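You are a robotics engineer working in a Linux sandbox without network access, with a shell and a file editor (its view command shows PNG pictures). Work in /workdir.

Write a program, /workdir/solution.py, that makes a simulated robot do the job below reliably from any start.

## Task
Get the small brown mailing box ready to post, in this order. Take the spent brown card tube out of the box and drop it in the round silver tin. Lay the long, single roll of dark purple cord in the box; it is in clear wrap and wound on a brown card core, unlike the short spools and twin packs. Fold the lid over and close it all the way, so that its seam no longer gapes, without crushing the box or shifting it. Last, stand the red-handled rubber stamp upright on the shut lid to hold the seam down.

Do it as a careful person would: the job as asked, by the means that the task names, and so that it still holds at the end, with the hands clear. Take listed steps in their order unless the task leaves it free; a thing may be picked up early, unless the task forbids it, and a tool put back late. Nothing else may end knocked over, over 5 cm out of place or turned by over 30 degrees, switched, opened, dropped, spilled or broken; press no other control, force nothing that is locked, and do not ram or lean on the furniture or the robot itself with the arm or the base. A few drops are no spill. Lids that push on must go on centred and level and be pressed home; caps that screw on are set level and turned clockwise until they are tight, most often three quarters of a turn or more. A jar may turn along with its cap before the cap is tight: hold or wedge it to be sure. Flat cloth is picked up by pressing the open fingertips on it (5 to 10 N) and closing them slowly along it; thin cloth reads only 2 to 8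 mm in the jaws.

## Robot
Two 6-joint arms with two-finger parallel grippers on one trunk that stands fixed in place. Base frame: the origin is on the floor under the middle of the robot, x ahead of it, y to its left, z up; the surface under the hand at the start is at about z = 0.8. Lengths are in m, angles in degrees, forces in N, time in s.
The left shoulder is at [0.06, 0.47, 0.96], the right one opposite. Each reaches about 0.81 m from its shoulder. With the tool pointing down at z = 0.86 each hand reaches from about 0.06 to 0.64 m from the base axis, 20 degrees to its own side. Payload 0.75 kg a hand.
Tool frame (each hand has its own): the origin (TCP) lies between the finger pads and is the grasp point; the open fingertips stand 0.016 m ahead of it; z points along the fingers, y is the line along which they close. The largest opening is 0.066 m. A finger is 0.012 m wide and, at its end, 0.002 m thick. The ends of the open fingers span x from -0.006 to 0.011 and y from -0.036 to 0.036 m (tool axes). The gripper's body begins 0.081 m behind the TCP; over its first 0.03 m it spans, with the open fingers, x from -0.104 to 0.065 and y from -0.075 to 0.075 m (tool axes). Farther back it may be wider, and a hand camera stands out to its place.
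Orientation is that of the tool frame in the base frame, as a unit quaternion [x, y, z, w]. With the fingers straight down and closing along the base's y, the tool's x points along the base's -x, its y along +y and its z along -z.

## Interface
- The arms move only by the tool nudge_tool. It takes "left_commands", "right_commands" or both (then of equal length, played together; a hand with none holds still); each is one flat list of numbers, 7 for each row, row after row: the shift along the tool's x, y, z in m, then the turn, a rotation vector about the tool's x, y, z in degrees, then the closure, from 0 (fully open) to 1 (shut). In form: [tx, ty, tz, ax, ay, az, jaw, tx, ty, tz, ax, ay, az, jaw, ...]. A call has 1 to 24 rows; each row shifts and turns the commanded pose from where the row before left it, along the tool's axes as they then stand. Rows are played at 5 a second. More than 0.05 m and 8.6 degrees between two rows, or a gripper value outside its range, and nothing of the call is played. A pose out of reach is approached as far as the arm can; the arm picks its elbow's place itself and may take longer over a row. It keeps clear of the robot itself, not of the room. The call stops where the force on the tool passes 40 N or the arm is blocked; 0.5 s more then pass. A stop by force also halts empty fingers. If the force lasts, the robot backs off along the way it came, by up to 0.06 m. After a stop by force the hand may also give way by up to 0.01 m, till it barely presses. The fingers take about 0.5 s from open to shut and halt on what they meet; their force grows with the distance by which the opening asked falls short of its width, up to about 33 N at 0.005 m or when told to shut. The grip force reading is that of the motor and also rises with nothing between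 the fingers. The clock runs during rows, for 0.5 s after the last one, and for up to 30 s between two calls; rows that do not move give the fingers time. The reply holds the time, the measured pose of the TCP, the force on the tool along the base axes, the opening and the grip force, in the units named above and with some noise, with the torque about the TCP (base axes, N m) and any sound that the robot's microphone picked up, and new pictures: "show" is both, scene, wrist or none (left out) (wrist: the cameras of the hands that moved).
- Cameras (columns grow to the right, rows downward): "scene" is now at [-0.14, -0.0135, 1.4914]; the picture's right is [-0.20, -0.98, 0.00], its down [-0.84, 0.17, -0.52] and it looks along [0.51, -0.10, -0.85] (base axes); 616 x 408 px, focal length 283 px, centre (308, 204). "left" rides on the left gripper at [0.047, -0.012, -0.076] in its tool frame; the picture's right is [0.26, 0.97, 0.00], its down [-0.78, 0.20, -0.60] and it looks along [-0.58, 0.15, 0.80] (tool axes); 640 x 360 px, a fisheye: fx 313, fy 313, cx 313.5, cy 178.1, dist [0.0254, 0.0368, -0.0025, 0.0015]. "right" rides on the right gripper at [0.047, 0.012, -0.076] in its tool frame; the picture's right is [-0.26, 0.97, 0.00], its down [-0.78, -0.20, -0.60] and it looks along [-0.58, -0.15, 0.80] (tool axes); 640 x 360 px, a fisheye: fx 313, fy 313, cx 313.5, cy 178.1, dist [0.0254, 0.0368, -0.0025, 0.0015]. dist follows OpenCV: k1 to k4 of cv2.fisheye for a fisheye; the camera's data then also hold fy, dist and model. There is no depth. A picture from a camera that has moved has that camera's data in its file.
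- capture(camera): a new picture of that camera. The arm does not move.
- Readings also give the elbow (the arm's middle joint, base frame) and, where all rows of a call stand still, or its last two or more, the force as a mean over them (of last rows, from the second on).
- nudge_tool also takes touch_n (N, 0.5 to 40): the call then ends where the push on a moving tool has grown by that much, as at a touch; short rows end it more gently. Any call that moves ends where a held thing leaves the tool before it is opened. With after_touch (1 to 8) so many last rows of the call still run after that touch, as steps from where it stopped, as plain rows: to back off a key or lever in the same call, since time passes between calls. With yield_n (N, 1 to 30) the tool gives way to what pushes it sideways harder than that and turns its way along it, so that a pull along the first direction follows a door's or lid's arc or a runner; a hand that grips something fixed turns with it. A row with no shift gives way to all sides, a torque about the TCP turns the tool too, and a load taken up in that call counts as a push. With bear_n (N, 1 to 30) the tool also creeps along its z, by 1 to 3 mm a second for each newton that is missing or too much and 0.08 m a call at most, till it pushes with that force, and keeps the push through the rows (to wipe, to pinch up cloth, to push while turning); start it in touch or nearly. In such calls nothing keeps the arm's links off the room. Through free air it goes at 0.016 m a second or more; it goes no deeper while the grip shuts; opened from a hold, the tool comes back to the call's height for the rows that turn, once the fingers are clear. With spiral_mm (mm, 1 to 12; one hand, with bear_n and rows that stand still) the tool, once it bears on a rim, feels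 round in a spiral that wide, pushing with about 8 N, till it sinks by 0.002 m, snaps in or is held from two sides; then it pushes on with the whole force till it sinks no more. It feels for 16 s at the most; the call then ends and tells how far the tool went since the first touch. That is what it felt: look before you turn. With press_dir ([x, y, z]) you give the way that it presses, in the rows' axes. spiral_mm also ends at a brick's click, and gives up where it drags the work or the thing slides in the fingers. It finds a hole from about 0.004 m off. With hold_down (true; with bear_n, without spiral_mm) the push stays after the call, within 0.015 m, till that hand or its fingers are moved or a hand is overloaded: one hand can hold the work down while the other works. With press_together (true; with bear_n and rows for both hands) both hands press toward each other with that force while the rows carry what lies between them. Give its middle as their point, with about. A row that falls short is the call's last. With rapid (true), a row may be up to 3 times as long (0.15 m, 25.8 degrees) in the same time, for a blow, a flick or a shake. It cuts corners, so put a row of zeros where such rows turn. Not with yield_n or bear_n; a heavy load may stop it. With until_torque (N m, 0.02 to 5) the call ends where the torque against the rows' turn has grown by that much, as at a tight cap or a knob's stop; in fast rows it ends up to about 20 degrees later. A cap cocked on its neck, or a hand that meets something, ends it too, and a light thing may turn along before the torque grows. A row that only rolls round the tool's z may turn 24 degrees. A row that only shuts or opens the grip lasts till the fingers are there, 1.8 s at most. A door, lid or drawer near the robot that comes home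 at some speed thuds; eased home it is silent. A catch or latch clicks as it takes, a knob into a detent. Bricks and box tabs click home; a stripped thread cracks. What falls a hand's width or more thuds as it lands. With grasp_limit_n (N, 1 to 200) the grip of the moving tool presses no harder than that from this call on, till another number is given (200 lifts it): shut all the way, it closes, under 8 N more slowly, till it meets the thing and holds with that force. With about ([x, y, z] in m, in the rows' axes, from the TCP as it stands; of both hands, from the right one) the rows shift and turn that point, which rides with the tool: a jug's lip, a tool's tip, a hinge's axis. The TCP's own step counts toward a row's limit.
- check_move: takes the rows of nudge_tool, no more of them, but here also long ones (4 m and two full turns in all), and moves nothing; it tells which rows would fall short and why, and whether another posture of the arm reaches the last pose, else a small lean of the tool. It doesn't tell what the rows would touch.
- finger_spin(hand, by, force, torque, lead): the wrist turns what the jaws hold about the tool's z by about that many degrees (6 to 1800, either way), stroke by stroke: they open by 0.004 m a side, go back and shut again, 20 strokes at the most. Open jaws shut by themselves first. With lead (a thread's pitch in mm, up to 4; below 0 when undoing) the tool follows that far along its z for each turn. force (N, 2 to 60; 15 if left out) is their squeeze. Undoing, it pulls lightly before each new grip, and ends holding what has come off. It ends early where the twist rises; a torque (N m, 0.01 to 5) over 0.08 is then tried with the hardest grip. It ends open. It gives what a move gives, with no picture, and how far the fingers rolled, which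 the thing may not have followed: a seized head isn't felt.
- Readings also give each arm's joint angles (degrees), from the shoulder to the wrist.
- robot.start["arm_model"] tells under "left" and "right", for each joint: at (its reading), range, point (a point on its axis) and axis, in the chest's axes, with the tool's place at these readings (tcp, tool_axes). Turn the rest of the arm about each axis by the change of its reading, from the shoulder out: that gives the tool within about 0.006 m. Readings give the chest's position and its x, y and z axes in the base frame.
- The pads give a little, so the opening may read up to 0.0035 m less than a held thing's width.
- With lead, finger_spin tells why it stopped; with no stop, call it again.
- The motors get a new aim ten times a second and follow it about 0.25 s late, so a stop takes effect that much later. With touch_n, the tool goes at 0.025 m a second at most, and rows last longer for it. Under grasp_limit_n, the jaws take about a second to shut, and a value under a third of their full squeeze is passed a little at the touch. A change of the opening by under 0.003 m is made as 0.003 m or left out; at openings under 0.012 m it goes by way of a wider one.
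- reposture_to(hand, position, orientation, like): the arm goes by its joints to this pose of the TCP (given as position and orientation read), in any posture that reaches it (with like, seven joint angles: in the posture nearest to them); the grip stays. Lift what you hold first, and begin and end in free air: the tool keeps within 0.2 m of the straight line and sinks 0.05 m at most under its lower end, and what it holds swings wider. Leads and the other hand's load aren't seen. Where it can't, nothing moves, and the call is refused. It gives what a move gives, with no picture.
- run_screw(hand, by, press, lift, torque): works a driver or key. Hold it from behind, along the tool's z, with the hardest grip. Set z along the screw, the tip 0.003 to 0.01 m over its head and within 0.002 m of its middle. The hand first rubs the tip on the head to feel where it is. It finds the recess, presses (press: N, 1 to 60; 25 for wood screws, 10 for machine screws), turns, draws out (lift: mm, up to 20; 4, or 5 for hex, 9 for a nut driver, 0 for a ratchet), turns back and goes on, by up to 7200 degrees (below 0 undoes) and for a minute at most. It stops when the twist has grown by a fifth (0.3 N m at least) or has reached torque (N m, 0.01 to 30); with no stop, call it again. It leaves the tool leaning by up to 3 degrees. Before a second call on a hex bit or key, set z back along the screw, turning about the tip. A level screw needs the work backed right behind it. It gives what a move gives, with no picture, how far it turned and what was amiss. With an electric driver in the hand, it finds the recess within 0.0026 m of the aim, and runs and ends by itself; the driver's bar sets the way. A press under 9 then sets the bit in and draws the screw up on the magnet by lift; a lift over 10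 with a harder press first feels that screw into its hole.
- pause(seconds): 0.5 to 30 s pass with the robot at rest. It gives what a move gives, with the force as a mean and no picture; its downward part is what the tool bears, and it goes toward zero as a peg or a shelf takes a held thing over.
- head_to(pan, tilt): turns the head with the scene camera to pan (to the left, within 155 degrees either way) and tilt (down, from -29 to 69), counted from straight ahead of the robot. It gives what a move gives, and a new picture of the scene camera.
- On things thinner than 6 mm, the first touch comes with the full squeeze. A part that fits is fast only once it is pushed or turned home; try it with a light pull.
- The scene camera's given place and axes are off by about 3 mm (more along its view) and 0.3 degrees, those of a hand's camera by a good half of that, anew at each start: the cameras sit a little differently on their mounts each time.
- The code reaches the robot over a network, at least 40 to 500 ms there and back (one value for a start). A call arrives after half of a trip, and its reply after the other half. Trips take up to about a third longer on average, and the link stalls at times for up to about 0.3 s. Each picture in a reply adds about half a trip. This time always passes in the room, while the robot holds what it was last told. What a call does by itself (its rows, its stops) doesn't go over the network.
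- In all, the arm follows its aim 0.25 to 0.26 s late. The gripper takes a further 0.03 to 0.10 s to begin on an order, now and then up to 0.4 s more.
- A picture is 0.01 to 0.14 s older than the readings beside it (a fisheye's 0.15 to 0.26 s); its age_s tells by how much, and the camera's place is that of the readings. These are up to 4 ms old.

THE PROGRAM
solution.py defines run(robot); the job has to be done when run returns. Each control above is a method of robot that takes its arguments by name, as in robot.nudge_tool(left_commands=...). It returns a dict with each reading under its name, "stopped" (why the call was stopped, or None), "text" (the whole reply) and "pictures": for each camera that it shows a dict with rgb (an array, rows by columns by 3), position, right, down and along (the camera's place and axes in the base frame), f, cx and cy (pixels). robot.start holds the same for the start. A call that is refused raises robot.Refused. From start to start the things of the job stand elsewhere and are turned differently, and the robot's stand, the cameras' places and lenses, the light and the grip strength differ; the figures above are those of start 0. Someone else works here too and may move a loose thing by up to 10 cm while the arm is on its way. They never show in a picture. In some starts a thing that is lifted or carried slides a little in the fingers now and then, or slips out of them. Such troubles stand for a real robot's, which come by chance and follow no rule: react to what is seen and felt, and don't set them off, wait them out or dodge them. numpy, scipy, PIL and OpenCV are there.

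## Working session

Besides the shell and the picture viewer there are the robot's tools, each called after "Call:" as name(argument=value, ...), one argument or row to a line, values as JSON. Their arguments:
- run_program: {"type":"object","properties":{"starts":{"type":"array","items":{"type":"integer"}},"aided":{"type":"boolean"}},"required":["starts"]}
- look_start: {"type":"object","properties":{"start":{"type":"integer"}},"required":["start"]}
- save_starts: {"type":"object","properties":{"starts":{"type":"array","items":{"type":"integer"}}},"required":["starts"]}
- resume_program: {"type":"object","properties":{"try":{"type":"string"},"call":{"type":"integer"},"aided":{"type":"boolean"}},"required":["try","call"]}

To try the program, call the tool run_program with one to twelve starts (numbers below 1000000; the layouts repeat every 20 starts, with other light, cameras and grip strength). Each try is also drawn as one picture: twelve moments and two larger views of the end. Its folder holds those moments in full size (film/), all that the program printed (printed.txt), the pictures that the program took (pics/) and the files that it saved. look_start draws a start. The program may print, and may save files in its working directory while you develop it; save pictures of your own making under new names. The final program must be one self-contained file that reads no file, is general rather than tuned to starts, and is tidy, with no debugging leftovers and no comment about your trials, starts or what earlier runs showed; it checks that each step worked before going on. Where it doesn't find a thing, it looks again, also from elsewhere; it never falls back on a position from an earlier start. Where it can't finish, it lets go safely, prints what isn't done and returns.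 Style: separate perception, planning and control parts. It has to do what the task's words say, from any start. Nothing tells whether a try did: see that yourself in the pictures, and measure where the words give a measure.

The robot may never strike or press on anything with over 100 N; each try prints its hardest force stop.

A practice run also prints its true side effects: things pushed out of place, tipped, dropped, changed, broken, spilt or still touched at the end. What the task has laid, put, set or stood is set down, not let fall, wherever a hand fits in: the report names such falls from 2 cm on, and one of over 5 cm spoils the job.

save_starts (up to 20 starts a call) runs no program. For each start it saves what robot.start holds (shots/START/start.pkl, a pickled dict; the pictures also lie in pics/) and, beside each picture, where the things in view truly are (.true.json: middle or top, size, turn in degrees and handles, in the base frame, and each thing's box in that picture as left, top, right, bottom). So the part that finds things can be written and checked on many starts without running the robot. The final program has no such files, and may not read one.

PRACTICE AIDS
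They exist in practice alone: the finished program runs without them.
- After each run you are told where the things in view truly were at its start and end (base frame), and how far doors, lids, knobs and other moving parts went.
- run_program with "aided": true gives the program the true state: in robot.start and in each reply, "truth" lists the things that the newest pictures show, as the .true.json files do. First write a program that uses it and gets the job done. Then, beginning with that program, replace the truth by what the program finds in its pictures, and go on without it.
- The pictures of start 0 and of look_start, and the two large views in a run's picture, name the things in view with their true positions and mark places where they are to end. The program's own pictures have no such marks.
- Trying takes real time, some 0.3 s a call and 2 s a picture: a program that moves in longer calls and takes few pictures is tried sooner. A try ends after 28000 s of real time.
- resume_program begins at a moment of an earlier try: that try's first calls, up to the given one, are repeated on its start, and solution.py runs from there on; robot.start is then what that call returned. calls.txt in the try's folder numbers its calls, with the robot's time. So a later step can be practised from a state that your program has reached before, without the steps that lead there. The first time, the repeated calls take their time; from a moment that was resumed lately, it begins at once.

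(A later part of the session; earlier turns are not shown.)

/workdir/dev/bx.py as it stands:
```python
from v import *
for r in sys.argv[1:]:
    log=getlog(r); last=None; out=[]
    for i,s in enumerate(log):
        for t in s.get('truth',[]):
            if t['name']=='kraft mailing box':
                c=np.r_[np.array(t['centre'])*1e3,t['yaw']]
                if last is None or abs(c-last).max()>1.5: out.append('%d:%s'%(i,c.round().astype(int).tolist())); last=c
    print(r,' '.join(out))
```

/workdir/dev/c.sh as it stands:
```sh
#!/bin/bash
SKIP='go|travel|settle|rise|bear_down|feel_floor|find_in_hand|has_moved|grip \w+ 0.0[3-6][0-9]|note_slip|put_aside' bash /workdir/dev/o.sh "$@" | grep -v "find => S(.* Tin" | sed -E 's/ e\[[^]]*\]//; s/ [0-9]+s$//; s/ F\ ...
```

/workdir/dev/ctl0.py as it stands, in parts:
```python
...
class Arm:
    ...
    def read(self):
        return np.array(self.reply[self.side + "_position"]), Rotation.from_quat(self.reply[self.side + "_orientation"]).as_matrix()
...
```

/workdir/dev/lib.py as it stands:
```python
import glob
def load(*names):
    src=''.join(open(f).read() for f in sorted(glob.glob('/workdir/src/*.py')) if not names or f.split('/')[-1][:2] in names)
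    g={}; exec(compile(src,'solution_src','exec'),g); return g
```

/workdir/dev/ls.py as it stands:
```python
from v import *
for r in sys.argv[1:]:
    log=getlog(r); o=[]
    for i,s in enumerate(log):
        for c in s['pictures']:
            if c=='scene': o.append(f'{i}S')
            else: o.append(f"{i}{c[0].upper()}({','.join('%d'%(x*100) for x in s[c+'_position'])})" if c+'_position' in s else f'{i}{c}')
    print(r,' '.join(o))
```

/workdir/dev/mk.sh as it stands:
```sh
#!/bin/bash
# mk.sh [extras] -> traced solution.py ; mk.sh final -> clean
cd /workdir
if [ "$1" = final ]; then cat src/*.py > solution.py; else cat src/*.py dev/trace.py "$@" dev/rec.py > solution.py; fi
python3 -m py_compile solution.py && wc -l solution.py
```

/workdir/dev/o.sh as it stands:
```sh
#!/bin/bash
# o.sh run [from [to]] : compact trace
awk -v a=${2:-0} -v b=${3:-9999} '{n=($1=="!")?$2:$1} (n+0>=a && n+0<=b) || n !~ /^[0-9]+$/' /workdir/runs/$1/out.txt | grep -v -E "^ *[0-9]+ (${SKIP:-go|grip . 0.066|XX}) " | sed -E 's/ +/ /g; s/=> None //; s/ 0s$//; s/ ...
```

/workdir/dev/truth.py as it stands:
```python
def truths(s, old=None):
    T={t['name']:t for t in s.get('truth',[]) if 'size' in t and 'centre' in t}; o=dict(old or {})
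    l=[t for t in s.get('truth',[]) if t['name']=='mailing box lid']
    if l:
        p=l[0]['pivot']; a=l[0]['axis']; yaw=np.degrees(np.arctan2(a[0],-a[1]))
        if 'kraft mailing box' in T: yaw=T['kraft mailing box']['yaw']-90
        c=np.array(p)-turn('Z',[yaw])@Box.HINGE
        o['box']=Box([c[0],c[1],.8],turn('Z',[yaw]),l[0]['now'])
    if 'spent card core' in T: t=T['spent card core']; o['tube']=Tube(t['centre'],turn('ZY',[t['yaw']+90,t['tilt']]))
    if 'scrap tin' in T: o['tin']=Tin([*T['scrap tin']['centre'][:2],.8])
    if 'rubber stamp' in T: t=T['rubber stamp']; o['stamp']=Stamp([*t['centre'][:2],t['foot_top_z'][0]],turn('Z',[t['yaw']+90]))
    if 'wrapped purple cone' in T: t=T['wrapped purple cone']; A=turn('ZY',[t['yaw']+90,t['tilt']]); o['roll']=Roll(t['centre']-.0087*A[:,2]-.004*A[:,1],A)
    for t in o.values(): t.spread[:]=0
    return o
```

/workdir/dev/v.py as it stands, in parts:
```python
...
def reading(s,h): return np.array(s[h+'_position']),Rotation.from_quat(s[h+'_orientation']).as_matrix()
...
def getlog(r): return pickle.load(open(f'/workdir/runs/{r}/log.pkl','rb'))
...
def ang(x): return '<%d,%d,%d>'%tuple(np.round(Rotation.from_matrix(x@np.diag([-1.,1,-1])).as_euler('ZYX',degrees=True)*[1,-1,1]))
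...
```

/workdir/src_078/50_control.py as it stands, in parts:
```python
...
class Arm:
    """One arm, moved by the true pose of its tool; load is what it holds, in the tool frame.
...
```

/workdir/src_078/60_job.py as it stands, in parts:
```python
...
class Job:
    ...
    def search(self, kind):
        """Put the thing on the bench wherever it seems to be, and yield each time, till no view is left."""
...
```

```bash
cd /workdir; sed -n 1,175p src/40_plan.py
```

```text
# ======================================================================== planning

HOVER = 0.04          # how far back from a grasp the hand takes its last look
HEADROOM = 0.026      # how far over a rim a load hangs before it is lowered
TIP = np.array([0.003, 0.0, 0.018])
EYE, GAZE = np.array([0.047, 0.0, -0.076]), np.array([-0.434, 0.0, 0.901])
BODY = np.concatenate([edge_points(cuboid((-0.028, 0.028), (-0.075, 0.075), (-0.111, -0.081)), 9),
                       edge_points(cuboid((-0.104, 0), (-0.028, 0.028), (-0.111, -0.081)), 6),
                       edge_points(cuboid((0.028, 0.065), (-0.034, 0.034), (-0.111, -0.07)), 4),
                       lathe([(0.045, -z) for z in np.arange(0.12, 0.26, 0.02)], 12)])

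# The attitudes of the tool that are tried, and what each costs for leaning oddly.
ANGLES = cuboid(range(-180, 180, 15), range(-54, 67, 8), range(-24, 25, 8))
ATTITUDES = np.array([attitude(*angles) for angles in ANGLES])
ODDNESS = abs(ANGLES[:, 1] - 18) / 16 + abs(ANGLES[:, 2]) / 7

# Where a thing is to go: the spot under its middle, the ways that its z may point (None for any),
# the shifts from there at which it may be let go, the rim to pass over, the thing that the spot is in or on,
# and the way out from there for each metre of height.
Goal = namedtuple("Goal", "spot ways shifts rim landmark exit", defaults=(UP,))
Transfer = namedtuple("Transfer", "cost arm grasp release goal")


class Kinematics:
    """An arm as waist, shoulder, elbow and a wrist whose three axes meet."""

    FLANGE = np.array([[0.0, 0.0, 1.0], [0.0, 1.0, 0.0], [-1.0, 0.0, 0.0]])
    LOW, HIGH = np.array([-150, -150, 28, -120, 12, -160]), np.array([150, -14, 150, 120, 118, 160])

    def __init__(self, start, side):
        model = start["arm_model"][side]
        shoulder, elbow, wrist = np.array(model["point"])[[1, 3, 5]]
        self.shoulder = shoulder + start["chest position"]
        self.upper, self.fore = np.linalg.norm(elbow - shoulder), np.linalg.norm(wrist - elbow)
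        self.hand = np.linalg.norm(model["tcp"] - wrist)

    def joints(self, pose):
        """The joint angles for a pose, or for arrays of positions and axes."""
        a, b = self.upper, self.fore
        x, y, z = (pose[0] - self.hand * pose[1][..., 2] - self.shoulder).T
        far = np.sqrt(x * x + y * y + z * z).clip(0.05, a + b - 0.001)
        waist = np.arctan2(y, x)
        rise = np.arctan2(z, np.hypot(x, y)) + np.arccos((a * a + far * far - b * b) / (2 * a * far))
        bend = np.arccos((far * far - a * a - b * b) / (2 * a * b))
        fore = Rotation.from_euler("ZY", np.transpose([waist, bend - rise])).inv().as_matrix()
        wrist = np.moveaxis(fore @ pose[1] @ self.FLANGE.T, (-2, -1), (0, 1))
        return np.degrees([waist, -rise, bend, np.arctan2(wrist[1, 0], -wrist[2, 0]),
                           np.arccos(wrist[0, 0].clip(-1, 1)), np.arctan2(wrist[0, 1], wrist[0, 2])]).T

    def pose(self, joints):
        upper = turn("ZY", joints[:2])
        fore = upper @ rotation([0, joints[2], 0])
        axes = fore @ turn("XYX", joints[3:]) @ self.FLANGE
        return self.shoulder + self.upper * upper[:, 0] + self.fore * fore[:, 0] + self.hand * axes[:, 2], axes

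    def strain(self, *poses):
        """What the worst of the poses costs for a twisted wrist and for joints near the end of their range."""
        joints = np.array([self.joints(pose) for pose in poses])
        room = np.minimum(joints - self.LOW, self.HIGH - joints).min(-1)
        cost = 0.7 * (12 - room).clip(0) + abs(joints[..., 3]) / 40 + abs(joints[..., 5]) / 45
        return np.where(room < 0, np.inf, cost).max(0)

    def lifted(self, pose, heights):
        """The pose raised by each of the heights, as far as the joints' ranges allow."""
        joints = self.joints((pose[0] + np.outer(heights, UP), np.array([pose[1]] * len(heights))))
        joints = joints.clip(np.minimum(self.LOW, joints[0]), np.maximum(self.HIGH, joints[0]))
        return [self.pose(row) for row in joints]

    def sweep(self, start, end, step):
        """Poses on the way that the joints take from start to end, each kept in its range."""
        first, last = self.joints(start), self.joints(end).clip(self.LOW, self.HIGH)
        count = max(len(between(start, end, step, 500 * step)), int(abs(last - first).max() / (500 * step)))
        return [self.pose(joints) for joints in np.linspace(first, last, count + 1)[1:]]


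def hand_points(width, load=None):
    """Points all over the hand and over its load, in the tool frame. A roll that is held on edge may swing."""
    pieces = [edge_points(block_corners(block), 5) for block in (load.blocks() if load else [])]
    pitches = (0, -60, 60) if isinstance(load, Roll) and width < Roll.ON_EDGE else (0,)
    return np.concatenate([*finger_points(width), BODY] + [piece @ turn("Y", [pitch])
                                                           for piece in pieces for pitch in pitches])


class Room:
    """How far each place over the bench is from the nearest of some blocks, up to FAR."""

    CELL, UNIT, FAR = 0.002, 0.0002, 0.035
    CORNER, LAST = np.array([0.1, -0.64, TABLE - 0.01]), np.array([290, 640, 135])

    def __init__(self, blocks):
        self.gaps = np.full(self.LAST + 1, self.FAR / self.UNIT, np.uint8)
        for block in blocks:
            ((position, axes), low, high), corners = block, block_corners(block)
            span = tuple(map(slice, self.cells(corners.min(0) - self.FAR), self.cells(corners.max(0) + self.FAR) + 1))
            lines = [first + self.CELL * cells for first, cells in zip(self.CORNER - position, np.ogrid[span])]
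            squares = 0
            for axis, least, most in zip(axes.T, low, high):
                along = sum(np.float32(line * share) for line, share in zip(lines, axis) if abs(share) > 1e-4)
                squares = squares + np.maximum(least - along, along - most).clip(0) ** 2
            self.gaps[span] = np.minimum(self.gaps[span], np.sqrt(squares) / self.UNIT)

    def cells(self, points):
        return np.rint((points - self.CORNER) / self.CELL).astype(int).clip(0, self.LAST)

    def clearance(self, pose, points):
        """The least distance of the tool's points from the blocks."""
        return self.gaps[tuple(self.cells(placed(pose, points)).T)].min() * self.UNIT

    def risk(self, poses, points, margin=0.011):
        """What it costs that the tool comes nearer to the blocks than the margin."""
        gap = np.inf
        for pose in poses:
            gap = min(gap, self.clearance(pose, points))
            if gap < 0.001:
                return np.inf
        return 16 * max(0, 1 - gap / margin) ** 1.5


def ranked(costs, surcharge, bound, count=1):
    """The cheapest options under the bound as (total cost, index); the slow surcharge is asked sparingly."""
    best = []
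    for index in np.argsort(costs):
        if costs[index] >= (best[-1][0] if len(best) == count else bound):
            break
        total = costs[index] + surcharge(index)
        if total < bound:
            best = sorted(best + [(total, index)])[:count]
    return best


def route(kinematics, start, goal, points, room, step, margin=0.025):
    """The way to the goal that rises no more than it takes to keep the margin, as far as that can be kept."""
    ends = [(pose[0], room.clearance(pose, points) - 0.003) for pose in (start, goal)]

    def shortfall(pose):
        wanted = min(margin, *(gap + 0.3 * np.linalg.norm(pose[0] - position) for position, gap in ends))
        return max(0, wanted - room.clearance(pose, points))

    way = [start] + kinematics.sweep(start, goal, 0.006)
    if any(map(shortfall, way)):
        lifts = np.arange(0, 0.24, 0.006)
        columns = [kinematics.lifted(pose, lifts) for pose in way]
        costs = np.array([[shortfall(pose) for pose in column] for column in columns]) * 5000 + 25 * lifts + 1
        way = [columns[station][level] for station, level in cheapest_profile(costs)]
    return thinned(way + [goal], step, 7)


def cheapest_profile(costs):
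    """The cells (station, level) of the cheapest walk through all stations that begins and ends on level 0."""
    levels = np.arange(costs.shape[1])
    totals, entries = np.where(levels == 0, 0.0, np.inf), []
    for column in costs:
        sums = np.cumsum(column)
        options = totals[:, None] + abs(sums - sums[:, None]) + column[np.minimum.outer(levels, levels)]
        totals = options.min(0)
        entries.append(options.argmin(0))
    cells, level = [], 0
    for station in reversed(range(len(costs))):
        entry = entries[station][level]
        cells += [(station, passed) for passed in np.linspace(level, entry, abs(entry - level) + 1, dtype=int)]
        level = entry
    return cells[::-1]


def viewpoint(arm, bench, point, tool, distance):
    """A pose, with axes near the given ones, whose camera looks at the point from that far; or None."""
    tools = np.concatenate([[tool], ATTITUDES[(ANGLES[:, 2] == 0) & (ANGLES[:, 1] > -20)]])
    positions = point - tools @ (EYE + distance * GAZE)
    turns = np.degrees(Rotation.from_matrix(tools @ tool.T).magnitude())
    flatness = np.degrees(np.arccos(-(tools @ GAZE)[:, 2]))
    costs = arm.kinematics.strain((positions, tools)) + turns / 10 + (flatness - 46).clip(0) / 4
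    points, room = hand_points(arm.OPEN, arm.load), Room(bench.blocks(type(arm.load)))
    screens = bench[Box].blocks() if Box in bench else []

    def surcharge(index):
```

```bash
cd /workdir/dev; cat > lidcap.py <<'EOF'


# practice only: a head picture after every call of the lid's step, and before it
def _lidcap():
    shut, play = Job.shut_lid, Arm.play
    state = {'on': False}
    def s(self):
        self.robot.capture(camera='scene')
        state['on'] = True
        print(' LID from', len(REC.log))
        try: shut(self)
        finally: state['on'] = False
    def p(self, rows, **o):
        r = play(self, rows, **o)
        if state['on']: self.robot.capture(camera='scene')
        return r
    Job.shut_lid, Arm.play = s, p
_lidcap()
EOF
cat > lid.py <<'EOF'
from v import *
import re,glob
for d in sorted(glob.glob(f'/workdir/runs/{sys.argv[1]}*')):
    r=d.split('/')[-1]; log=getlog(r); n=int(re.search(r'LID from (\d+)',open(d+'/out.txt').read())[1]); print(r); last=None
    for i in range(n-1,min(len(log),n+int(sys.argv[2]))):
        s=log[i]; nm,kw=s['call']
        if nm=='nudge_tool':
            h='left' if 'left_commands' in kw else 'right'
            last='%3d %s rows %2d %s tcp %s %s F%s %s'%(i,h[0],len(kw[h+'_commands'])//7,kw.get('bear_n',''),(np.array(s[h+'_position'])*1e3).round(1),ang(reading(s,h)[1]),np.round(s[h+'_force']),re.findall(r'sound[^\n]*',s['text']))
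        elif nm=='capture':
            T={t['name']:t for t in s.get('truth',[])}
            b=T.get('kraft mailing box'); l=T.get('mailing box lid'); tt=T.get('mailing box top top')
            print('  ',last,'| box',b and (np.array(b['centre'][:2])*1e3).round(1),'lid',l and ({k:v for k,v in l.items() if k in('angle','value','at','turned')} or (np.array(l['centre'])*1e3).round(1)))
EOF
cd ..; bash dev/mk.sh dev/lidcap.py
```

```text
1891 solution.py
```

Call:
run_program(
  starts=[374,381,378],
  aided=true,
)

```text
start 374: the program ran to its end; ended at 228 s after 104 calls; force stops 0; side effects: none; picture: runs/080_start374/film.png
truly, at the start (base frame, m): spent card core middle [0.39, 0.0, 0.825], turned -90.0 degrees; scrap tin top [0.395, -0.237, 0.804], turned 3.0 degrees; wrapped purple cone middle [0.444, 0.176, 0.815], turned -90.0 degrees; mailing box lid middle [0.318, 0.0, 0.901], turned to 110.0 degrees (shut 0.0, open 115.0); rubber stamp middle [0.451, -0.36, 0.839], turned 31.0 degrees; mailing box top top [0.314, 0.0, 0.905], turned 90.0 degrees; kraft mailing box middle [0.39, 0.0, 0.821], turned 90.0 degrees; scrap tin middle [0.395, -0.237, 0.825], turned 3.0 degrees; whale-fall blue cord spool middle [0.603, 0.089, 0.922], turned -90.0 degrees; jade blue cord spool middle [0.603, 0.059, 0.922], turned -90.0 degrees; prussian blue cord spool middle [0.603, 0.118, 0.922], turned -90.0 degrees; iceland blue cord spool middle [0.603, 0.148, 0.922], turned -90.0 degrees; kraft sample tray middle [0.62, 0.08, 0.944], turned -90.0 degrees; moonlight blue cord spool middle [0.632, 0.088, 0.956], turned -90.0 degrees; wave blue cord spool middle [0.632, 0.118, 0.956], turned -90.0 degrees; wrapped dusky rose spool middle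 [0.549, 0.158, 0.815], turned -17.0 degrees
truly, at the end (base frame, m): spent card core middle [0.388, -0.24, 0.825], turned -180.0 degrees; scrap tin top [0.395, -0.237, 0.804], turned 3.0 degrees; wrapped purple cone middle [0.386, -0.001, 0.818], turned -179.0 degrees; mailing box top [0.394, 0.0, 0.804], turned 90.0 degrees; mailing box lid middle [0.403, 0.0, 0.842], turned to -0.0 degrees (shut 0.0, open 115.0); rubber stamp middle [0.413, 0.0, 0.883], turned 76.0 degrees; mailing box top top [0.409, 0.0, 0.844], turned 90.0 degrees; sponge middle [0.32, -0.6, 0.816]; scrap tin middle [0.395, -0.237, 0.825], turned 3.0 degrees; wrapped ivory spool middle [0.554, 0.444, 0.814], turned 46.0 degrees; wrapped coral spool middle [0.538, 0.336, 0.814], turned 72.0 degrees; wrapped lilac spool middle [0.527, 0.292, 0.814], turned 174.0 degrees; red cord sample sachet middle [0.55, -0.565, 0.801], turned -86.0 degrees; blue cord cone middle [0.605, 0.5, 0.862], turned -90.0 degrees; blossom twin pack middle [0.585, 0.389, 0.814], turned -52.0 degrees; green cord sample sachet middle [0.54, -0.645, 0.801], turned -96.0 degrees
truly, parts that move: mailing box lid turns from 0 (shut) to 115 (open) degrees: 110 at the start, -0 to 115 on the way, -0 at the end; bench scale tare button slides from 0 (shut) to 2 (open) mm: -0 at the start, -0 to -0 on the way, -0 at the end; spray bottle trigger turns from 0 (shut) to 20 (open) degrees: -0 at the start, -0 to -0 on the way, -0 at the end; printer power switch turns from -12 (shut) to 12 (open) degrees: -12 at the start, -12 to -12 on the way, -12 at the end; print button slides from 0 (shut) to 2 (open) mm: -0 at the start, -0 to -0 on the way, -0 at the end
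! 70 None ['heard: thud']
The box is ready to post.

start 381: the program ran to its end; ended at 340 s after 134 calls; force stops 0; side effects: none; picture: runs/080_start381/film.png
truly, at the start (base frame, m): spent card core middle [0.39, 0.0, 0.825], turned -90.0 degrees; scrap tin top [0.327, -0.153, 0.804], turned 58.0 degrees; wrapped purple cone middle [0.444, 0.176, 0.815], turned -90.0 degrees; mailing box lid middle [0.318, 0.0, 0.901], turned to 110.0 degrees (shut 0.0, open 115.0); rubber stamp middle [0.267, -0.297, 0.839], turned 113.0 degrees; mailing box top top [0.314, 0.0, 0.905], turned 90.0 degrees; scrap tin middle [0.327, -0.153, 0.825], turned 58.0 degrees; kraft mailing box middle [0.39, 0.0, 0.821], turned 90.0 degrees; whale-fall blue cord spool middle [0.603, 0.089, 0.922], turned -90.0 degrees; jade blue cord spool middle [0.603, 0.059, 0.922], turned -90.0 degrees; prussian blue cord spool middle [0.603, 0.118, 0.922], turned -90.0 degrees; iceland blue cord spool middle [0.603, 0.148, 0.922], turned -90.0 degrees; kraft sample tray middle [0.62, 0.08, 0.944], turned -90.0 degrees; moonlight blue cord spool middle [0.632, 0.088, 0.956], turned -90.0 degrees; wave blue cord spool middle [0.632, 0.118, 0.956], turned -90.0 degrees; sea blue cord spool middle [0.632, 0.147, 0.956], turned -90.0 degrees
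truly, at the end (base frame, m): spent card core middle [0.321, -0.154, 0.825], turned -166.0 degrees; scrap tin top [0.327, -0.153, 0.804], turned 58.0 degrees; wrapped purple cone middle [0.375, -0.009, 0.816], turned -1.0 degrees; mailing box top [0.392, 0.002, 0.804], turned 90.0 degrees; mailing box lid middle [0.401, 0.002, 0.842], turned to -0.0 degrees (shut 0.0, open 115.0); rubber stamp middle [0.411, 0.007, 0.883], turned 129.0 degrees; mailing box top top [0.407, 0.002, 0.844], turned 90.0 degrees; sponge middle [0.32, -0.6, 0.816]; scrap tin middle [0.327, -0.153, 0.825], turned 58.0 degrees; spray bottle trigger middle [0.388, -0.807, 1.025], turned to -0.0 degrees (shut 0.0, open 20.0); empty bobbin middle [0.535, 0.545, 0.822], turned 110.0 degrees; empty bobbin middle [0.525, 0.59, 0.822], turned 70.0 degrees; wrapped ivory spool middle [0.554, 0.444, 0.814], turned 46.0 degrees; wrapped coral spool middle [0.539, 0.34, 0.814], turned 75.0 degrees; red cord sample sachet middle [0.55, -0.565, 0.801], turned -86.0 degrees; wrapped lilac spool middle [0.547, 0.296, 0.814], turned 180.0 degrees
truly, parts that move: mailing box lid turns from 0 (shut) to 115 (open) degrees: 110 at the start, -0 to 110.1 on the way, -0 at the end; bench scale tare button slides from 0 (shut) to 2 (open) mm: -0 at the start, -0 to -0 on the way, -0 at the end; spray bottle trigger turns from 0 (shut) to 20 (open) degrees: -0 at the start, -0 to -0 on the way, -0 at the end
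! 53 stopped in row 4 (left hand): the held thing left the tool; the commanded pose is now the measured one []
! 100 None ['heard: thud']
The box is ready to post.

start 378: the program ran to its end; ended at 294 s after 114 calls; force stops 0; side effects: none; picture: runs/080_start378/film.png
truly, at the start (base frame, m): spent card core middle [0.39, 0.05, 0.825], turned -90.0 degrees; scrap tin top [0.421, -0.076, 0.804], turned 13.0 degrees; wrapped purple cone middle [0.444, 0.226, 0.815], turned -90.0 degrees; mailing box top [0.39, 0.05, 0.804], turned 90.0 degrees; mailing box lid middle [0.318, 0.05, 0.901], turned to 110.0 degrees (shut 0.0, open 115.0); rubber stamp middle [0.38, -0.212, 0.839], turned 82.0 degrees; mailing box top top [0.314, 0.05, 0.905], turned 90.0 degrees; scrap tin middle [0.421, -0.076, 0.825], turned 13.0 degrees; kraft mailing box middle [0.39, 0.05, 0.821], turned 90.0 degrees; prussian blue cord spool middle [0.603, 0.168, 0.922], turned -90.0 degrees; whale-fall blue cord spool middle [0.603, 0.139, 0.922], turned -90.0 degrees; iceland blue cord spool middle [0.603, 0.198, 0.922], turned -90.0 degrees; jade blue cord spool middle [0.603, 0.109, 0.922], turned -90.0 degrees; wave blue cord spool middle [0.632, 0.168, 0.956], turned -90.0 degrees; moonlight blue cord spool middle [0.632, 0.138, 0.956], turned -90.0 degrees; sea blue cord spool middle [0.632, 0.197, 0.956], turned -90.0 degrees
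truly, at the end (base frame, m): spent card core middle [0.416, -0.084, 0.825], turned -123.0 degrees; mailing box lid middle [0.398, 0.05, 0.842], turned to -0.0 degrees (shut 0.0, open 115.0); rubber stamp middle [0.41, 0.052, 0.883], turned 82.0 degrees; mailing box top top [0.404, 0.05, 0.844], turned 90.0 degrees; sponge middle [0.32, -0.55, 0.816]; spray bottle trigger middle [0.388, -0.757, 1.025], turned to -0.0 degrees (shut 0.0, open 20.0); wrapped coral spool middle [0.538, 0.386, 0.814], turned 72.0 degrees; wrapped lilac spool middle [0.527, 0.341, 0.814], turned 174.0 degrees; wrapped ivory spool middle [0.554, 0.493, 0.814], turned 46.0 degrees; red cord sample sachet middle [0.55, -0.515, 0.801], turned -86.0 degrees; spray bottle middle [0.42, -0.775, 0.935], turned -30.0 degrees; empty bobbin middle [0.525, 0.64, 0.822], turned 70.0 degrees; blossom twin pack middle [0.585, 0.439, 0.814], turned -52.0 degrees; green cord sample sachet middle [0.54, -0.595, 0.801], turned -96.0 degrees; blue cord cone middle [0.605, 0.55, 0.862], turned -90.0 degrees
truly, parts that move: mailing box lid turns from 0 (shut) to 115 (open) degrees: 110 at the start, -0 to 110.2 on the way, -0 at the end; bench scale tare button slides from 0 (shut) to 2 (open) mm: -0 at the start, -0 to -0 on the way, -0 at the end; spray bottle trigger turns from 0 (shut) to 20 (open) degrees: -0 at the start, -0 to -0 on the way, -0 at the end
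The box is ready to post.
```

```bash
cd /workdir; cp dev/final_v4.py.txt solution.py; cd dev; python3 lid.py 080 16 | cut -c1-220
```

```text
080_start374
   None | box [393.  -1.] lid [316.  -1. 899.]
    62 r rows  2  tcp [ 211.7 -454.5 1053.4] <-3,-3,-1> F[-0. -0.  0.] [] | box [393.  -1.] lid [316.  -1. 899.]
    64 l rows 19  tcp [ 217.8  452.7 1046.3] <-1,-1,1> F[ 9. -2.  5.] [] | box None lid [316.  -1. 899.]
    66 r rows 22  tcp [280.7  -4.7 924. ] <58,16,-1> F[1. 3. 6.] [] | box [393.  -1.] lid [316.  -1. 899.]
    68 r rows 24  tcp [418.8  -5.1 884. ] <58,16,1> F[2. 3. 6.] [] | box [393.  -1.] lid [400.  -1. 861.]
    70 r rows 19  tcp [420.1  -6.5 859.3] <58,16,1> F[2. 3. 9.] [] | box [394.   0.] lid [403.   0. 842.]
    72 r rows  5 4 tcp [420.3  -6.3 859.1] <58,16,1> F[1. 3. 9.] [] | box [394.   0.] lid [403.   0. 842.]
    74 r rows  6  tcp [420.4  -7.3 895.1] <58,15,1> F[ 0.  1. -8.] [] | box [394.  -1.] lid [403.  -1. 842.]
    76 r rows  6  tcp [ 389.7 -134.4  969.8] <88,18,3> F[15. 13.  1.] [] | box [394.  -1.] lid [403.  -1. 842.]
080_start378
   None | box [388.  50.] lid [316.  50. 901.]
    73 l rows  2  tcp [378.5  68.7 958.7] <-90,-6,-1> F[ 2. -3. -6.] [] | box [388.  50.] lid [316.  50. 901.]
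    75 l rows  9  tcp [271.8  45.3 924.1] <-58,20,-3> F[ 2. -2.  6.] [] | box [388.  50.] lid [316.  50. 901.]
    77 l rows 24  tcp [418.4  39.9 893.2] <-58,21,-2> F[ 1. -1.  5.] [] | box [388.  50.] lid [395.  50. 858.]
    79 l rows 19  tcp [421.2  42.3 868.4] <-58,21,-2> F[ 4. -4. 10.] [] | box [389.  49.] lid [398.  49. 842.]
    81 l rows  5 4 tcp [421.5  42.1 868.5] <-58,21,-2> F[-1.  1.  7.] [] | box [389.  49.] lid [398.  49. 842.]
    83 l rows  6  tcp [421.5  42.9 905.1] <-58,21,-2> F[-0. -0. -8.] [] | box [389.  49.] lid [398.  49. 842.]
    85 l rows  6  tcp [387.4 169.9 977.7] <-88,23,0> F[ 13. -10.  -0.] [] | box [389.  49.] lid [398.  49. 842.]
    87 l rows  2  tcp [386.8 171.5 977. ] <-88,23,0> F[10. -8. -2.] [] | box [389.  49.] lid [398.  49. 842.]
080_start381
   None | box [390.   0.] lid [318.   0. 901.]
    92 r rows  2  tcp [ 215.4 -454.8 1044. ] <0,0,0> F[ 0. -0.  0.] [] | box [390.   0.] lid [318.   0. 901.]
    94 l rows 20  tcp [ 221.7  444.7 1041.4] <-1,1,0> F[ 8. -2.  4.] [] | box None lid [318.   0. 901.]
    96 r rows 23  tcp [277.    1.9 928.1] <61,18,-1> F[1. 2. 7.] [] | box [390.   0.] lid [318.   0. 901.]
    98 r rows 24  tcp [420.5  -0.5 873.5] <61,18,0> F[3. 4. 5.] [] | box [390.   0.] lid [399.   0. 850.]
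   100 r rows 18  tcp [422.3   1.  862.5] <61,18,0> F[2. 3. 8.] [] | box [391.   1.] lid [400.   1. 842.]
   102 r rows  5 4 tcp [422.6   1.2 862.4] <60,18,0> F[-3. -3.  8.] [] | box [391.   1.] lid [400.   1. 842.]
   104 r rows  6  tcp [422.1  -0.4 897.7] <61,18,0> F[-1. -1. -9.] [] | box [391.   1.] lid [400.   1. 842.]
   106 r rows  6  tcp [ 391.1 -129.4  970.3] <91,20,0> F[15. 12. -1.] [] | box [391.   1.] lid [400.   1. 842.]
```

```bash
cd /workdir/dev; python3 bx.py 080_start374 080_start378 080_start381; sed -n 1,200p ../runs/080_start374/out.txt | grep -v "find =>" | awk '$1>=44 && $1<=62' | cut -c1-230; python3 ls.py 080_start374
```

```text
080_start374 0:[390, 0, 821, 90] 56:[393, -1, 821, 90]
080_start378 0:[390, 50, 821, 90] 67:[388, 50, 821, 90]
080_start381 0:[390, 0, 821, 90] 127:[392, 2, 821, 90]
  47 travel left ([0.436 0.174 0.845] <-87,19,-8>) => None 0s
  51 travel left ([0.405 0.01  0.886] <-87,19,-8>) => None 0s
  52 find_in_hand Roll^[ 0.0021 -0.0065  0.0028] z[ 0.95  0.   -0.32] => S(0.00 None) 0s
  52 align  => S(0.04 Box[0.3896 0.0005] yaw 0.3 lid 109.9) d[-2.  1. -4.] e[ 0.7 -0.6  1.4 -1.9 -1.1 -1.1] 0s
  53 find  => S(0.95 Box[0.3895 0.0003] yaw 1.0 lid 110.3) 0s
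  53 has_moved Box => False 0s
  53 align  => S(0.04 Box[0.3896 0.0005] yaw 0.3 lid 109.9) d[-2.  1. -4.] e[ 0.7 -0.6  1.4 -1.9 -1.1 -1.1] 0s
  53 settle left ([0.405 0.01  0.886] <-87,19,-8>) 0.005 => True at [0.4073 0.0101 0.8858] w0.043 F[-15.  18.  -1.] s[-0.1 -0.6  1.5 -0.4 -0.7  0.7] 0s
  54 go left ([0.402 0.01  0.874] <-87,19,-8>) 0.006 => True at [0.4019 0.0111 0.8733] w0.043 F[ 20. -21.  -3.] s[-0.1 -0.4  0.9 -0.3 -0.2  0.6] 0s
  54 settle left ([0.402 0.01  0.874] <-87,19,-8>) => True at [0.4019 0.0111 0.8733] w0.043 F[ 20. -21.  -3.] s[-0.1 -0.4  0.9 -0.3 -0.2  0.6] 0s
  55 go left ([0.388 0.01  0.828] <-87,19,-8>) 0.005 => True at [0.388  0.0103 0.829 ] w0.043 F[ 6. -5.  6.] s[-0.1 -0.4  0.9 -0.3 -0.2  0.6] 0s
  55 lower left ([0.388 0.01  0.828] <-87,19,-8>) => True 0s
  56 grip left 0.050 => None at [0.3881 0.0092 0.8288] w0.050 F[ 5. -4.  8.] s[-0.1 -0.4  0.9 -0.3 -0.2  0.6] 0s
  57 rise left 0.076 [0.3   0.003 1.   ] => True at [0.4105 0.0102 0.9057] w0.050 F[-2.  2. -8.] s[-0.2 -0.1  0.5 -0.2  0.1  0.4] 0s
  57 put left <-87,18,-8> => True 1s
  58 travel left ([0.385 0.063 0.953] <-90,2,0>) => None 0s
  59 grip left 0.066 => None at [0.3849 0.0628 0.9535] w0.066 F[-1.  0. -0.] s[-0.  -0.2  0.8 -0.4 -0.2  0.3] 0s
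  60 align  => S(0.99 Box[0.3899 0.0005] yaw -0.1 lid 115.0) d[-3. -1.  1.] e[ 0.4 -1.1  1.2 -1.7 -0.8 -1.1] 0s
  60 find  => S(0.84 Roll^[0.375  0.0094 0.8191] z[0.01 1.   0.  ]) d[ 0. -0. -0.] e[ 0.4 -1.   1.2 -1.7 -0.9 -1.1] 5s
  60 read_label Roll^[0.375  0.0094 0.8191] z[0.01 1.   0.  ] => Roll^[0.375  0.0094 0.8191] z[0.01 1.   0.  ] 0s
080_start374 0S 0R(26,-12,109) 0L(27,8,106) 3S 5R(38,-12,97) 6S 8R(40,-6,95) 11R(39,-1,87) 19R(39,-23,91) 25S 26S 29R(38,-24,93) 32L(38,12,97) 33S 35L(41,16,91) 37L(41,16,85) 52L(40,0,88) 53S 60L(38,6,95) 61S 63S 65S 67S 69S 71S 73S 75S 77S 79S 80R(38,-13,96) 81S 82S 83S 85R(39,-37,92) 87R(44,-36,89) 94R(41,0,92) 103R(36,-7,96)
```

```bash
cd /workdir; sed -n 175,318p src/40_plan.py; grep -n "def blocks" -A12 src/10_things.py | sed -n '/Roll/,$p' | head -5; sed -n 222,262p src/10_things.py
```

```text
    def surcharge(index):
        pose = positions[index], tools[index]
        return room.risk([pose], points, 0.03) + 15 * screened(placed(pose, EYE), point[None], screens)[0]

    return next(((positions[index], tools[index]) for _, index in ranked(costs, surcharge, 50)), None)


def heading(tool):
    """The yaw of the tool's attitude."""
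    return bearing(-tool[:, 0])


def lowest_tip(tools, width):
    """How far the lower fingertip is above the TCP."""
    return (tools[..., 2, :] @ cuboid((-0.002, 0.007), (-width / 2, width / 2), [0.017]).T).min(-1)


def backed(pose, distance):
    return moved(pose, -distance * pose[1][..., 2])


def in_hand(grasp, thing):
    """The thing in the tool frame, as the closing fingers will centre and turn it."""
    position, axes = chained(inverse(grasp), thing.pose())
    centre = placed((position, axes), thing.centre()) * [1, 0, 1]
    axes = swing(axes[:, 2], unit(axes[:, 2] * [1, 0, 1])) @ axes
    return thing.at(centre - axes @ thing.centre(), axes)


def plan_grasps(arm, bench, room, thing, count):
    """The cheapest poses in which to close the fingers on the thing, as (cost, pose)."""
    axis, handle = thing.pose()[1][:, 2], placed(thing.pose(), thing.handle())
    tools = turn("Z", [bearing(axis) * (abs(axis[2]) < 0.9)]) @ ATTITUDES
    square = abs(tools[:, :, 1] @ axis) < np.sin(np.radians(thing.SKEW))
    tools, oddness = (np.repeat(values[square], len(thing.GRIPS), 0) for values in (tools, ODDNESS))
    along, beside, short = np.resize(thing.GRIPS, (len(tools), 3)).T[..., None]
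    poses = handle + along * axis + beside * tools[:, :, 1] - short * tools[:, :, 2], tools
    costs = (oddness + thing.insecurity(tools) + (250 * abs(along) + 550 * abs(beside) + 250 * short).ravel()
             + arm.kinematics.strain(poses, backed(poses, HOVER), moved(poses, 0.05 * UP)))
    opening = bench.opening(thing)
    costs[poses[0][:, 2] + lowest_tip(tools, opening) < bench.floor(handle, type(thing)) + 0.001] = np.inf
    points, between_tips = hand_points(opening), cuboid((-0.002, 0.007), np.arange(-0.5, 0.5, 0.04) * opening, [0.017])

    def surcharge(index):
        pose = poses[0][index], tools[index]
        if room.clearance(pose, between_tips) < 0.001:
            return np.inf
        return room.risk([pose, backed(pose, HOVER / 2), backed(pose, HOVER), moved(pose, 0.03 * UP)], points)

    return [(cost, (poses[0][index], tools[index])) for cost, index in ranked(costs, surcharge, 30, count)]


def over_rim(release, load, goal):
    """The pose over the release in which the load hangs clear of the goal's rim."""
    bottom = placed(release, np.concatenate(load.corners()))[:, 2].min()
    return moved(release, goal.exit * (goal.rim + HEADROOM - bottom))


def plan_release(arm, room, load, goal, width, near=None):
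    """The cheapest pose, if possible with axes near the given ones, in which to let go of the load."""
    tools, costs = ATTITUDES, ODDNESS
    if near is not None:
        tools = np.concatenate([[near], tools])
        costs = np.r_[0, costs] / 2 + np.degrees(Rotation.from_matrix(tools @ near.T).magnitude()) / 5
    if goal.ways is not None:
        axes = tools @ load.pose()[1][:, 2]
        wanted = goal.ways[(axes @ goal.ways.T).argmax(1)]
        close = (axes * wanted).sum(1) > np.cos(np.radians(10))
        tools, costs = (swing(axes, wanted) @ tools)[close], costs[close]
    bottoms = np.minimum((tools[:, 2] @ np.concatenate(load.corners()).T).min(1), lowest_tip(tools, width) - 0.001)
    outline = tools[:, :2] @ np.concatenate([block_corners(block) for block in load.blocks()]).T
    positions = goal.spot - np.c_[(outline.min(2) + outline.max(2)) / 2, bottoms]
    positions = np.concatenate([positions + shift for shift in goal.shifts])
    tools = np.concatenate([tools] * len(goal.shifts))
    rise = goal.exit * (goal.rim + HEADROOM - goal.spot[2])
    costs = (np.concatenate([costs + shift @ shift / 0.012 ** 2 for shift in goal.shifts])
             + arm.kinematics.strain((positions, tools), (positions + rise, tools)))
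    points = hand_points(width + load.SLACK)

    def surcharge(index):
        return room.risk([(positions[index] + rise * share, tools[index]) for share in (0, 0.3, 0.6, 1)], points)

    return next(((cost, (positions[index], tools[index])) for cost, index in ranked(costs, surcharge, 30)),
                (np.inf, None))


def plan_holds(arms, bench, room, thing):
    """The cheapest grasps of all arms, as (cost, arm, pose)."""
    holds = [(cost, arm, grasp) for arm in arms for cost, grasp in plan_grasps(arm, bench, room, thing, 60)]
    return sorted(holds, key=lambda hold: hold[0])


def plan_transfer(holds, room, thing, goal):
    """The cheapest way to take the thing to the goal by one of the holds."""
    best = Transfer(np.inf, None, None, None, goal)
    for cost, arm, grasp in holds:
        if cost < best.cost:
            extra, release = plan_release(arm, room, in_hand(grasp, thing), goal, thing.WIDTH)
            if cost + extra < best.cost:
                best = Transfer(cost + extra, arm, grasp, release, goal)
    return best


def free_spots(bench, kind, near):
    """A few bare spots on the bench, apart from each other, the nearest to a point first."""
    spots = np.insert(grid(0.3, 0.02) + [0.3, near[1]], 2, TABLE, axis=1)
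    taken = np.concatenate([edge_points(corners, 8) for thing in bench.others(kind) for corners in thing.corners()])
    chosen = []
    for spot in sorted(spots[abs(spots[:, 0] - 0.34) < 0.09], key=lambda spot: np.linalg.norm(spot - near)):
        if (all(np.linalg.norm(spot - other) > 0.09 for other in chosen)
                and np.linalg.norm((taken - spot)[:, :2], axis=1).min() > 0.07):
            chosen.append(spot)
    return chosen[:4]


def on_bench(spot, ways):
    """The load is brought there so high that it is clear of the bench even if it hangs end down."""
    return Goal(spot, ways, np.zeros((1, 3)), TABLE + 0.04, None)


def plan_lift(arms, bench, thing, goal):
    """The transfer that only lifts a thing that lies at its goal, so that it can be set down again."""
    holds = plan_holds(arms, bench, Room(bench.blocks(type(thing))), thing)
    cost, arm, grasp = holds[0] if holds else (np.inf, None, None)
    return Transfer(cost, arm, grasp, grasp, goal)


def plan_move(arms, bench, thing, goal):
    """The transfer to the goal or, if that is awkward, to a stop on the bench from which it is easier."""
    room = Room(bench.blocks(type(thing)))
    holds = plan_holds(arms, bench, room, thing)
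    best = plan_transfer(holds, room, thing, goal)
    bound = best.cost - 6
    for spot in free_spots(bench, type(thing), thing.middle()):
        for height, axes in thing.stops():
            if holds and bound > max(12, holds[0][0] + 2):
                first = plan_transfer(holds, room, thing, on_bench(spot, axes[None, :, 2]))
                if first.cost < bound:
                    stopped = thing.at(spot + height * UP, axes)
                    onward = plan_transfer(plan_holds(arms, bench, room, stopped), room, stopped, goal)
                    if onward.cost < bound:
                        best, bound = first, max(first.cost, onward.cost)
    return best

    def centre(self):
        return self.flat * self.FIN / 2

    def insecurity(self, tools):
        """A drooping fin slides off its finger unless the fingers close along its slope."""
        return self.drooping * 24 * abs(tools[:, :, 2] @ self.pose()[1][:, 1] + np.sin(np.radians(8)))

    def blocks(self):
        return [Block(self.pose(), self.flat * self.TAIL - self.WRAP, self.flat * (self.TAIL + self.FIN) + self.WRAP)]


class Stamp(Portable):
    NAME = "stamp"
    PARTS = (Part(lathe([(0.0065, 0.0395), (0.0136, 0.062), (0.0137, 0.065), (0.0101, 0.0764), (0.004, 0.078)]),
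                  RED, (1,)),
             Part(lathe([(0.0087, 0.024), (0.0085, 0.03), (0.0065, 0.0395)]), RED, (0,)),
             Part(cuboid((-0.0145, 0.0145), (-0.03, 0.03), (0.002, 0.0235)), DARK, (0, 1)))
    HUES = (RED * 1.5,)
    STANCES = ([(0.0, turn("Z", [yaw])) for yaw in range(0, 180, 15)]
               + lying(0.0145, range(0, 360, 15)) + lying(0.032, range(0, 360, 15), 90, 12))
    SPINE = np.r_[cuboid([0], (-0.018, 0.018), [0.012]), np.outer(np.arange(0.012, 0.07, 0.009), UP)]
    OPENINGS, SQUEEZE, WIDTH, WIDTHS, SLACK, LEAN = (0.066, 0.05), 20.0, 0.026, (0.008, 0.033), 0.032, 15
    GRIPS = cuboid([0], (0, -0.011, 0.011), (0, 0.006, 0.011))

    def handle(self):
        return UP * 0.063


class Bench(dict):
    """The things, each under its class, as they were last seen."""

    # The top, which a fingertip may come close to, and the raised stock at the back of the bench.
    FIXTURES = [ledge(0, -1, -1, -0.008), ledge(0.57, -0.03, 0.06, 0.155), ledge(0.61, -0.03, 0.06, 0.22),
                ledge(0.67, -1, 0, 0.22)]
    # What a hand that is on its way keeps clear of besides: the top itself and the loose stock on it.
    STOCK = [ledge(0, -1, -1, 0.003), ledge(STOCK_LINE, -1, 0, 0.04)]

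    def others(self, *kinds):
        return [thing for kind, thing in self.items() if kind not in kinds]

    def blocks(self, *left_out):
```

```bash
cd /workdir/dev; bash c.sh 080_start381 30 92 | cut -c1-200; python3 - <<'EOF'
from v import *
log=getlog('080_start381'); last={}
for i,s in enumerate(log):
    for t in s.get('truth',[]):
        if any(k in t['name'] for k in('lilac spool','coral spool','purple cone')):
            c=np.r_[np.array(t['centre'])*1e3,t.get('yaw',0)].round().astype(int)
            if t['name'] not in last or abs(c-last[t['name']]).max()>1: print(i,t['name'],c); last[t['name']]=c
EOF
python3 ls.py 080_start381
```

```text
 33 find => S(.78 Box[.3896 .0035] yaw -.1 lid 111.6)
 33 align => S(.78 Box[.3898 .0035] yaw -.1 lid 107.0) d[1 5 2]
 35 find => S(.80 Roll?[.4329 .1742 .8149] z[1 .02 -0])
 35 read_label Roll?[.4329 .1742 .8149] z[1 .02 -0] => Roll^[.4329 .1742 .8149] z[-1 -.02 0]
 35 plan_move => T(11.7 L ([.431 .176 .82] <1,18,0>) -> ([.383 .016 .83] <-85,17,-16>) Box)
 37 align => S(.00 Roll^[.433 .1742 .8149] z[-1 -.02 0]) d[-2 0 -2]
 37 pick L 0 => False
 38 find => S(.78 Box[.39 .0037] yaw -.1 lid 111.5)
 41 find => S(.40 Roll^[.4949 .2757 .8151] z[-.26 .97 -0])
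 43 find => S(.68 Roll^[.4941 .273 .8152] z[-.47 .88 -0])
 45 find => S(.78 Roll^[.4904 .2688 .8148] z[-.5 .87 0])
 45 read_label Roll^[.4904 .2688 .8148] z[-.5 .87 0] => Roll^[.4904 .2688 .8148] z[-.5 .87 0]
 45 plan_move => T(11.6 L ([.491 .271 .82] <-60,18,0>) -> ([.383 .016 .83] <-85,17,-16>) Box)
 47 align => S(.90 Roll^[.4902 .269 .8148] z[-.51 .86 0]) d[1 -1 0]
 51 grip L 0 28.000 at [.495 .2673 .8187] w.041
 52 pick L 1 => True
! 53 stopped in row 4 (L hand): the held thing L the tool
 56 find => S(.78 Box[.3897 .0035] yaw -.1 lid 111.5)
 60 find => S(.22 Roll?[.5427 .2885 .8153] z[-.14 .99 -0])
 62 find => S(.97 Roll?[.4267 .2269 .8152] z[-.46 .89 -0])
 64 find => S(.92 Roll?[.4217 .2247 .8149] z[-.48 .87 0])
 64 read_label Roll?[.4217 .2247 .8149] z[-.48 .87 0] => Roll?[.4217 .2247 .8149] z[.48 -.87 -0]
 64 plan_move => T(12.8 L ([.421 .226 .82] <-61,18,0>) -> ([.383 .005 .83] <-85,17,-16>) Box)
 66 align => S(.84 Roll?[.4219 .2246 .8149] z[.48 -.88 -0]) d[-2 -0 0]
 70 grip L 0 28.000 at [.4219 .223 .818] w.043
 71 pick L 0 => True
 79 align => S(.03 Box[.3898 .0037] yaw .1 lid 107.0) d[-2 -0 -3]
 80 find => S(.75 Box[.3905 .0032] yaw -.1 lid 111.1)
 80 align => S(.03 Box[.3898 .0037] yaw .1 lid 107.0) d[-2 -0 -3]
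 83 lower L ([.383 .002 .83] <-85,18,-16>) => True
 85 put L <-85,17,-16> => True
 86 find => S(.77 Box[.39 .0033] yaw -.2 lid 111.2)
 90 align => S(.75 Box[.3897 .0036] yaw .2 lid 109.3) d[-1 -0 0]
 90 find => S(.90 Roll?[.3771 .0024 .819] z[-0 1 0])
 90 read_label Roll?[.3771 .0024 .819] z[-0 1 0] => Roll?[.3771 .0024 .819] z[0 -1 -0]
 LID from 92
The box is ready to post.
0 wrapped purple cone [444 176 815 -90]
1 wrapped coral spool [538 336 814  72]
1 wrapped lilac spool [527 292 814 174]
36 wrapped purple cone [ 497  260  815 -147]
36 wrapped lilac spool [ 540  296  815 -179]
37 wrapped purple cone [ 500  261  814 -147]
37 wrapped lilac spool [547 296 814 180]
42 wrapped coral spool [539 340 814  75]
51 wrapped purple cone [ 497  259  815 -147]
52 wrapped purple cone [ 500  259  842 -147]
53 wrapped purple cone [422 208 812  28]
70 wrapped purple cone [427 211 814  27]
71 wrapped purple cone [433 208 841  28]
72 wrapped purple cone [430 205 843   7]
73 wrapped purple cone [428 207 841  -1]
74 wrapped purple cone [436 161 855  -1]
75 wrapped purple cone [437 120 885  -1]
76 wrapped purple cone [429  71 886  -1]
77 wrapped purple cone [415  28 888  -1]
78 wrapped purple cone [397 -13 877  -1]
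81 wrapped purple cone [394 -14 872  -1]
82 wrapped purple cone [392 -13 866  -1]
83 wrapped purple cone [381 -11 827  -1]
84 wrapped purple cone [379 -11 819  -1]
85 wrapped purple cone [373 -11 816  -1]
102 wrapped purple cone [374  -9 816  -1]
080_start381 0S 0R(26,-12,109) 0L(27,8,106) 3S 5R(38,-12,97) 6S 8R(42,-6,94) 11R(40,-1,87) 19R(32,-15,91) 20S 25S 26S 29R(31,-16,93) 32L(38,12,97) 33S 35L(41,16,91) 37L(41,16,85) 38S 39S 41L(41,16,91) 43S 45L(46,28,90) 47L(48,27,85) 56S 57S 60L(48,25,91) 62S 64L(41,23,91) 66L(41,23,85) 79L(39,0,88) 80S 86S 87S 90L(39,5,95) 91S 93S 95S 97S 99S 101S 103S 105S 107S 109S 110R(39,-13,96) 111S 112S 113S 115R(22,-33,92) 117R(25,-30,90) 125R(40,0,92) 133R(35,-7,96)
```

```bash
cd /workdir; cat src/*.py | cmp - solution.py && cmp solution.py runs/079_start372/solution.py && echo "clean final file in place"
```

```text
clean final file in place
```

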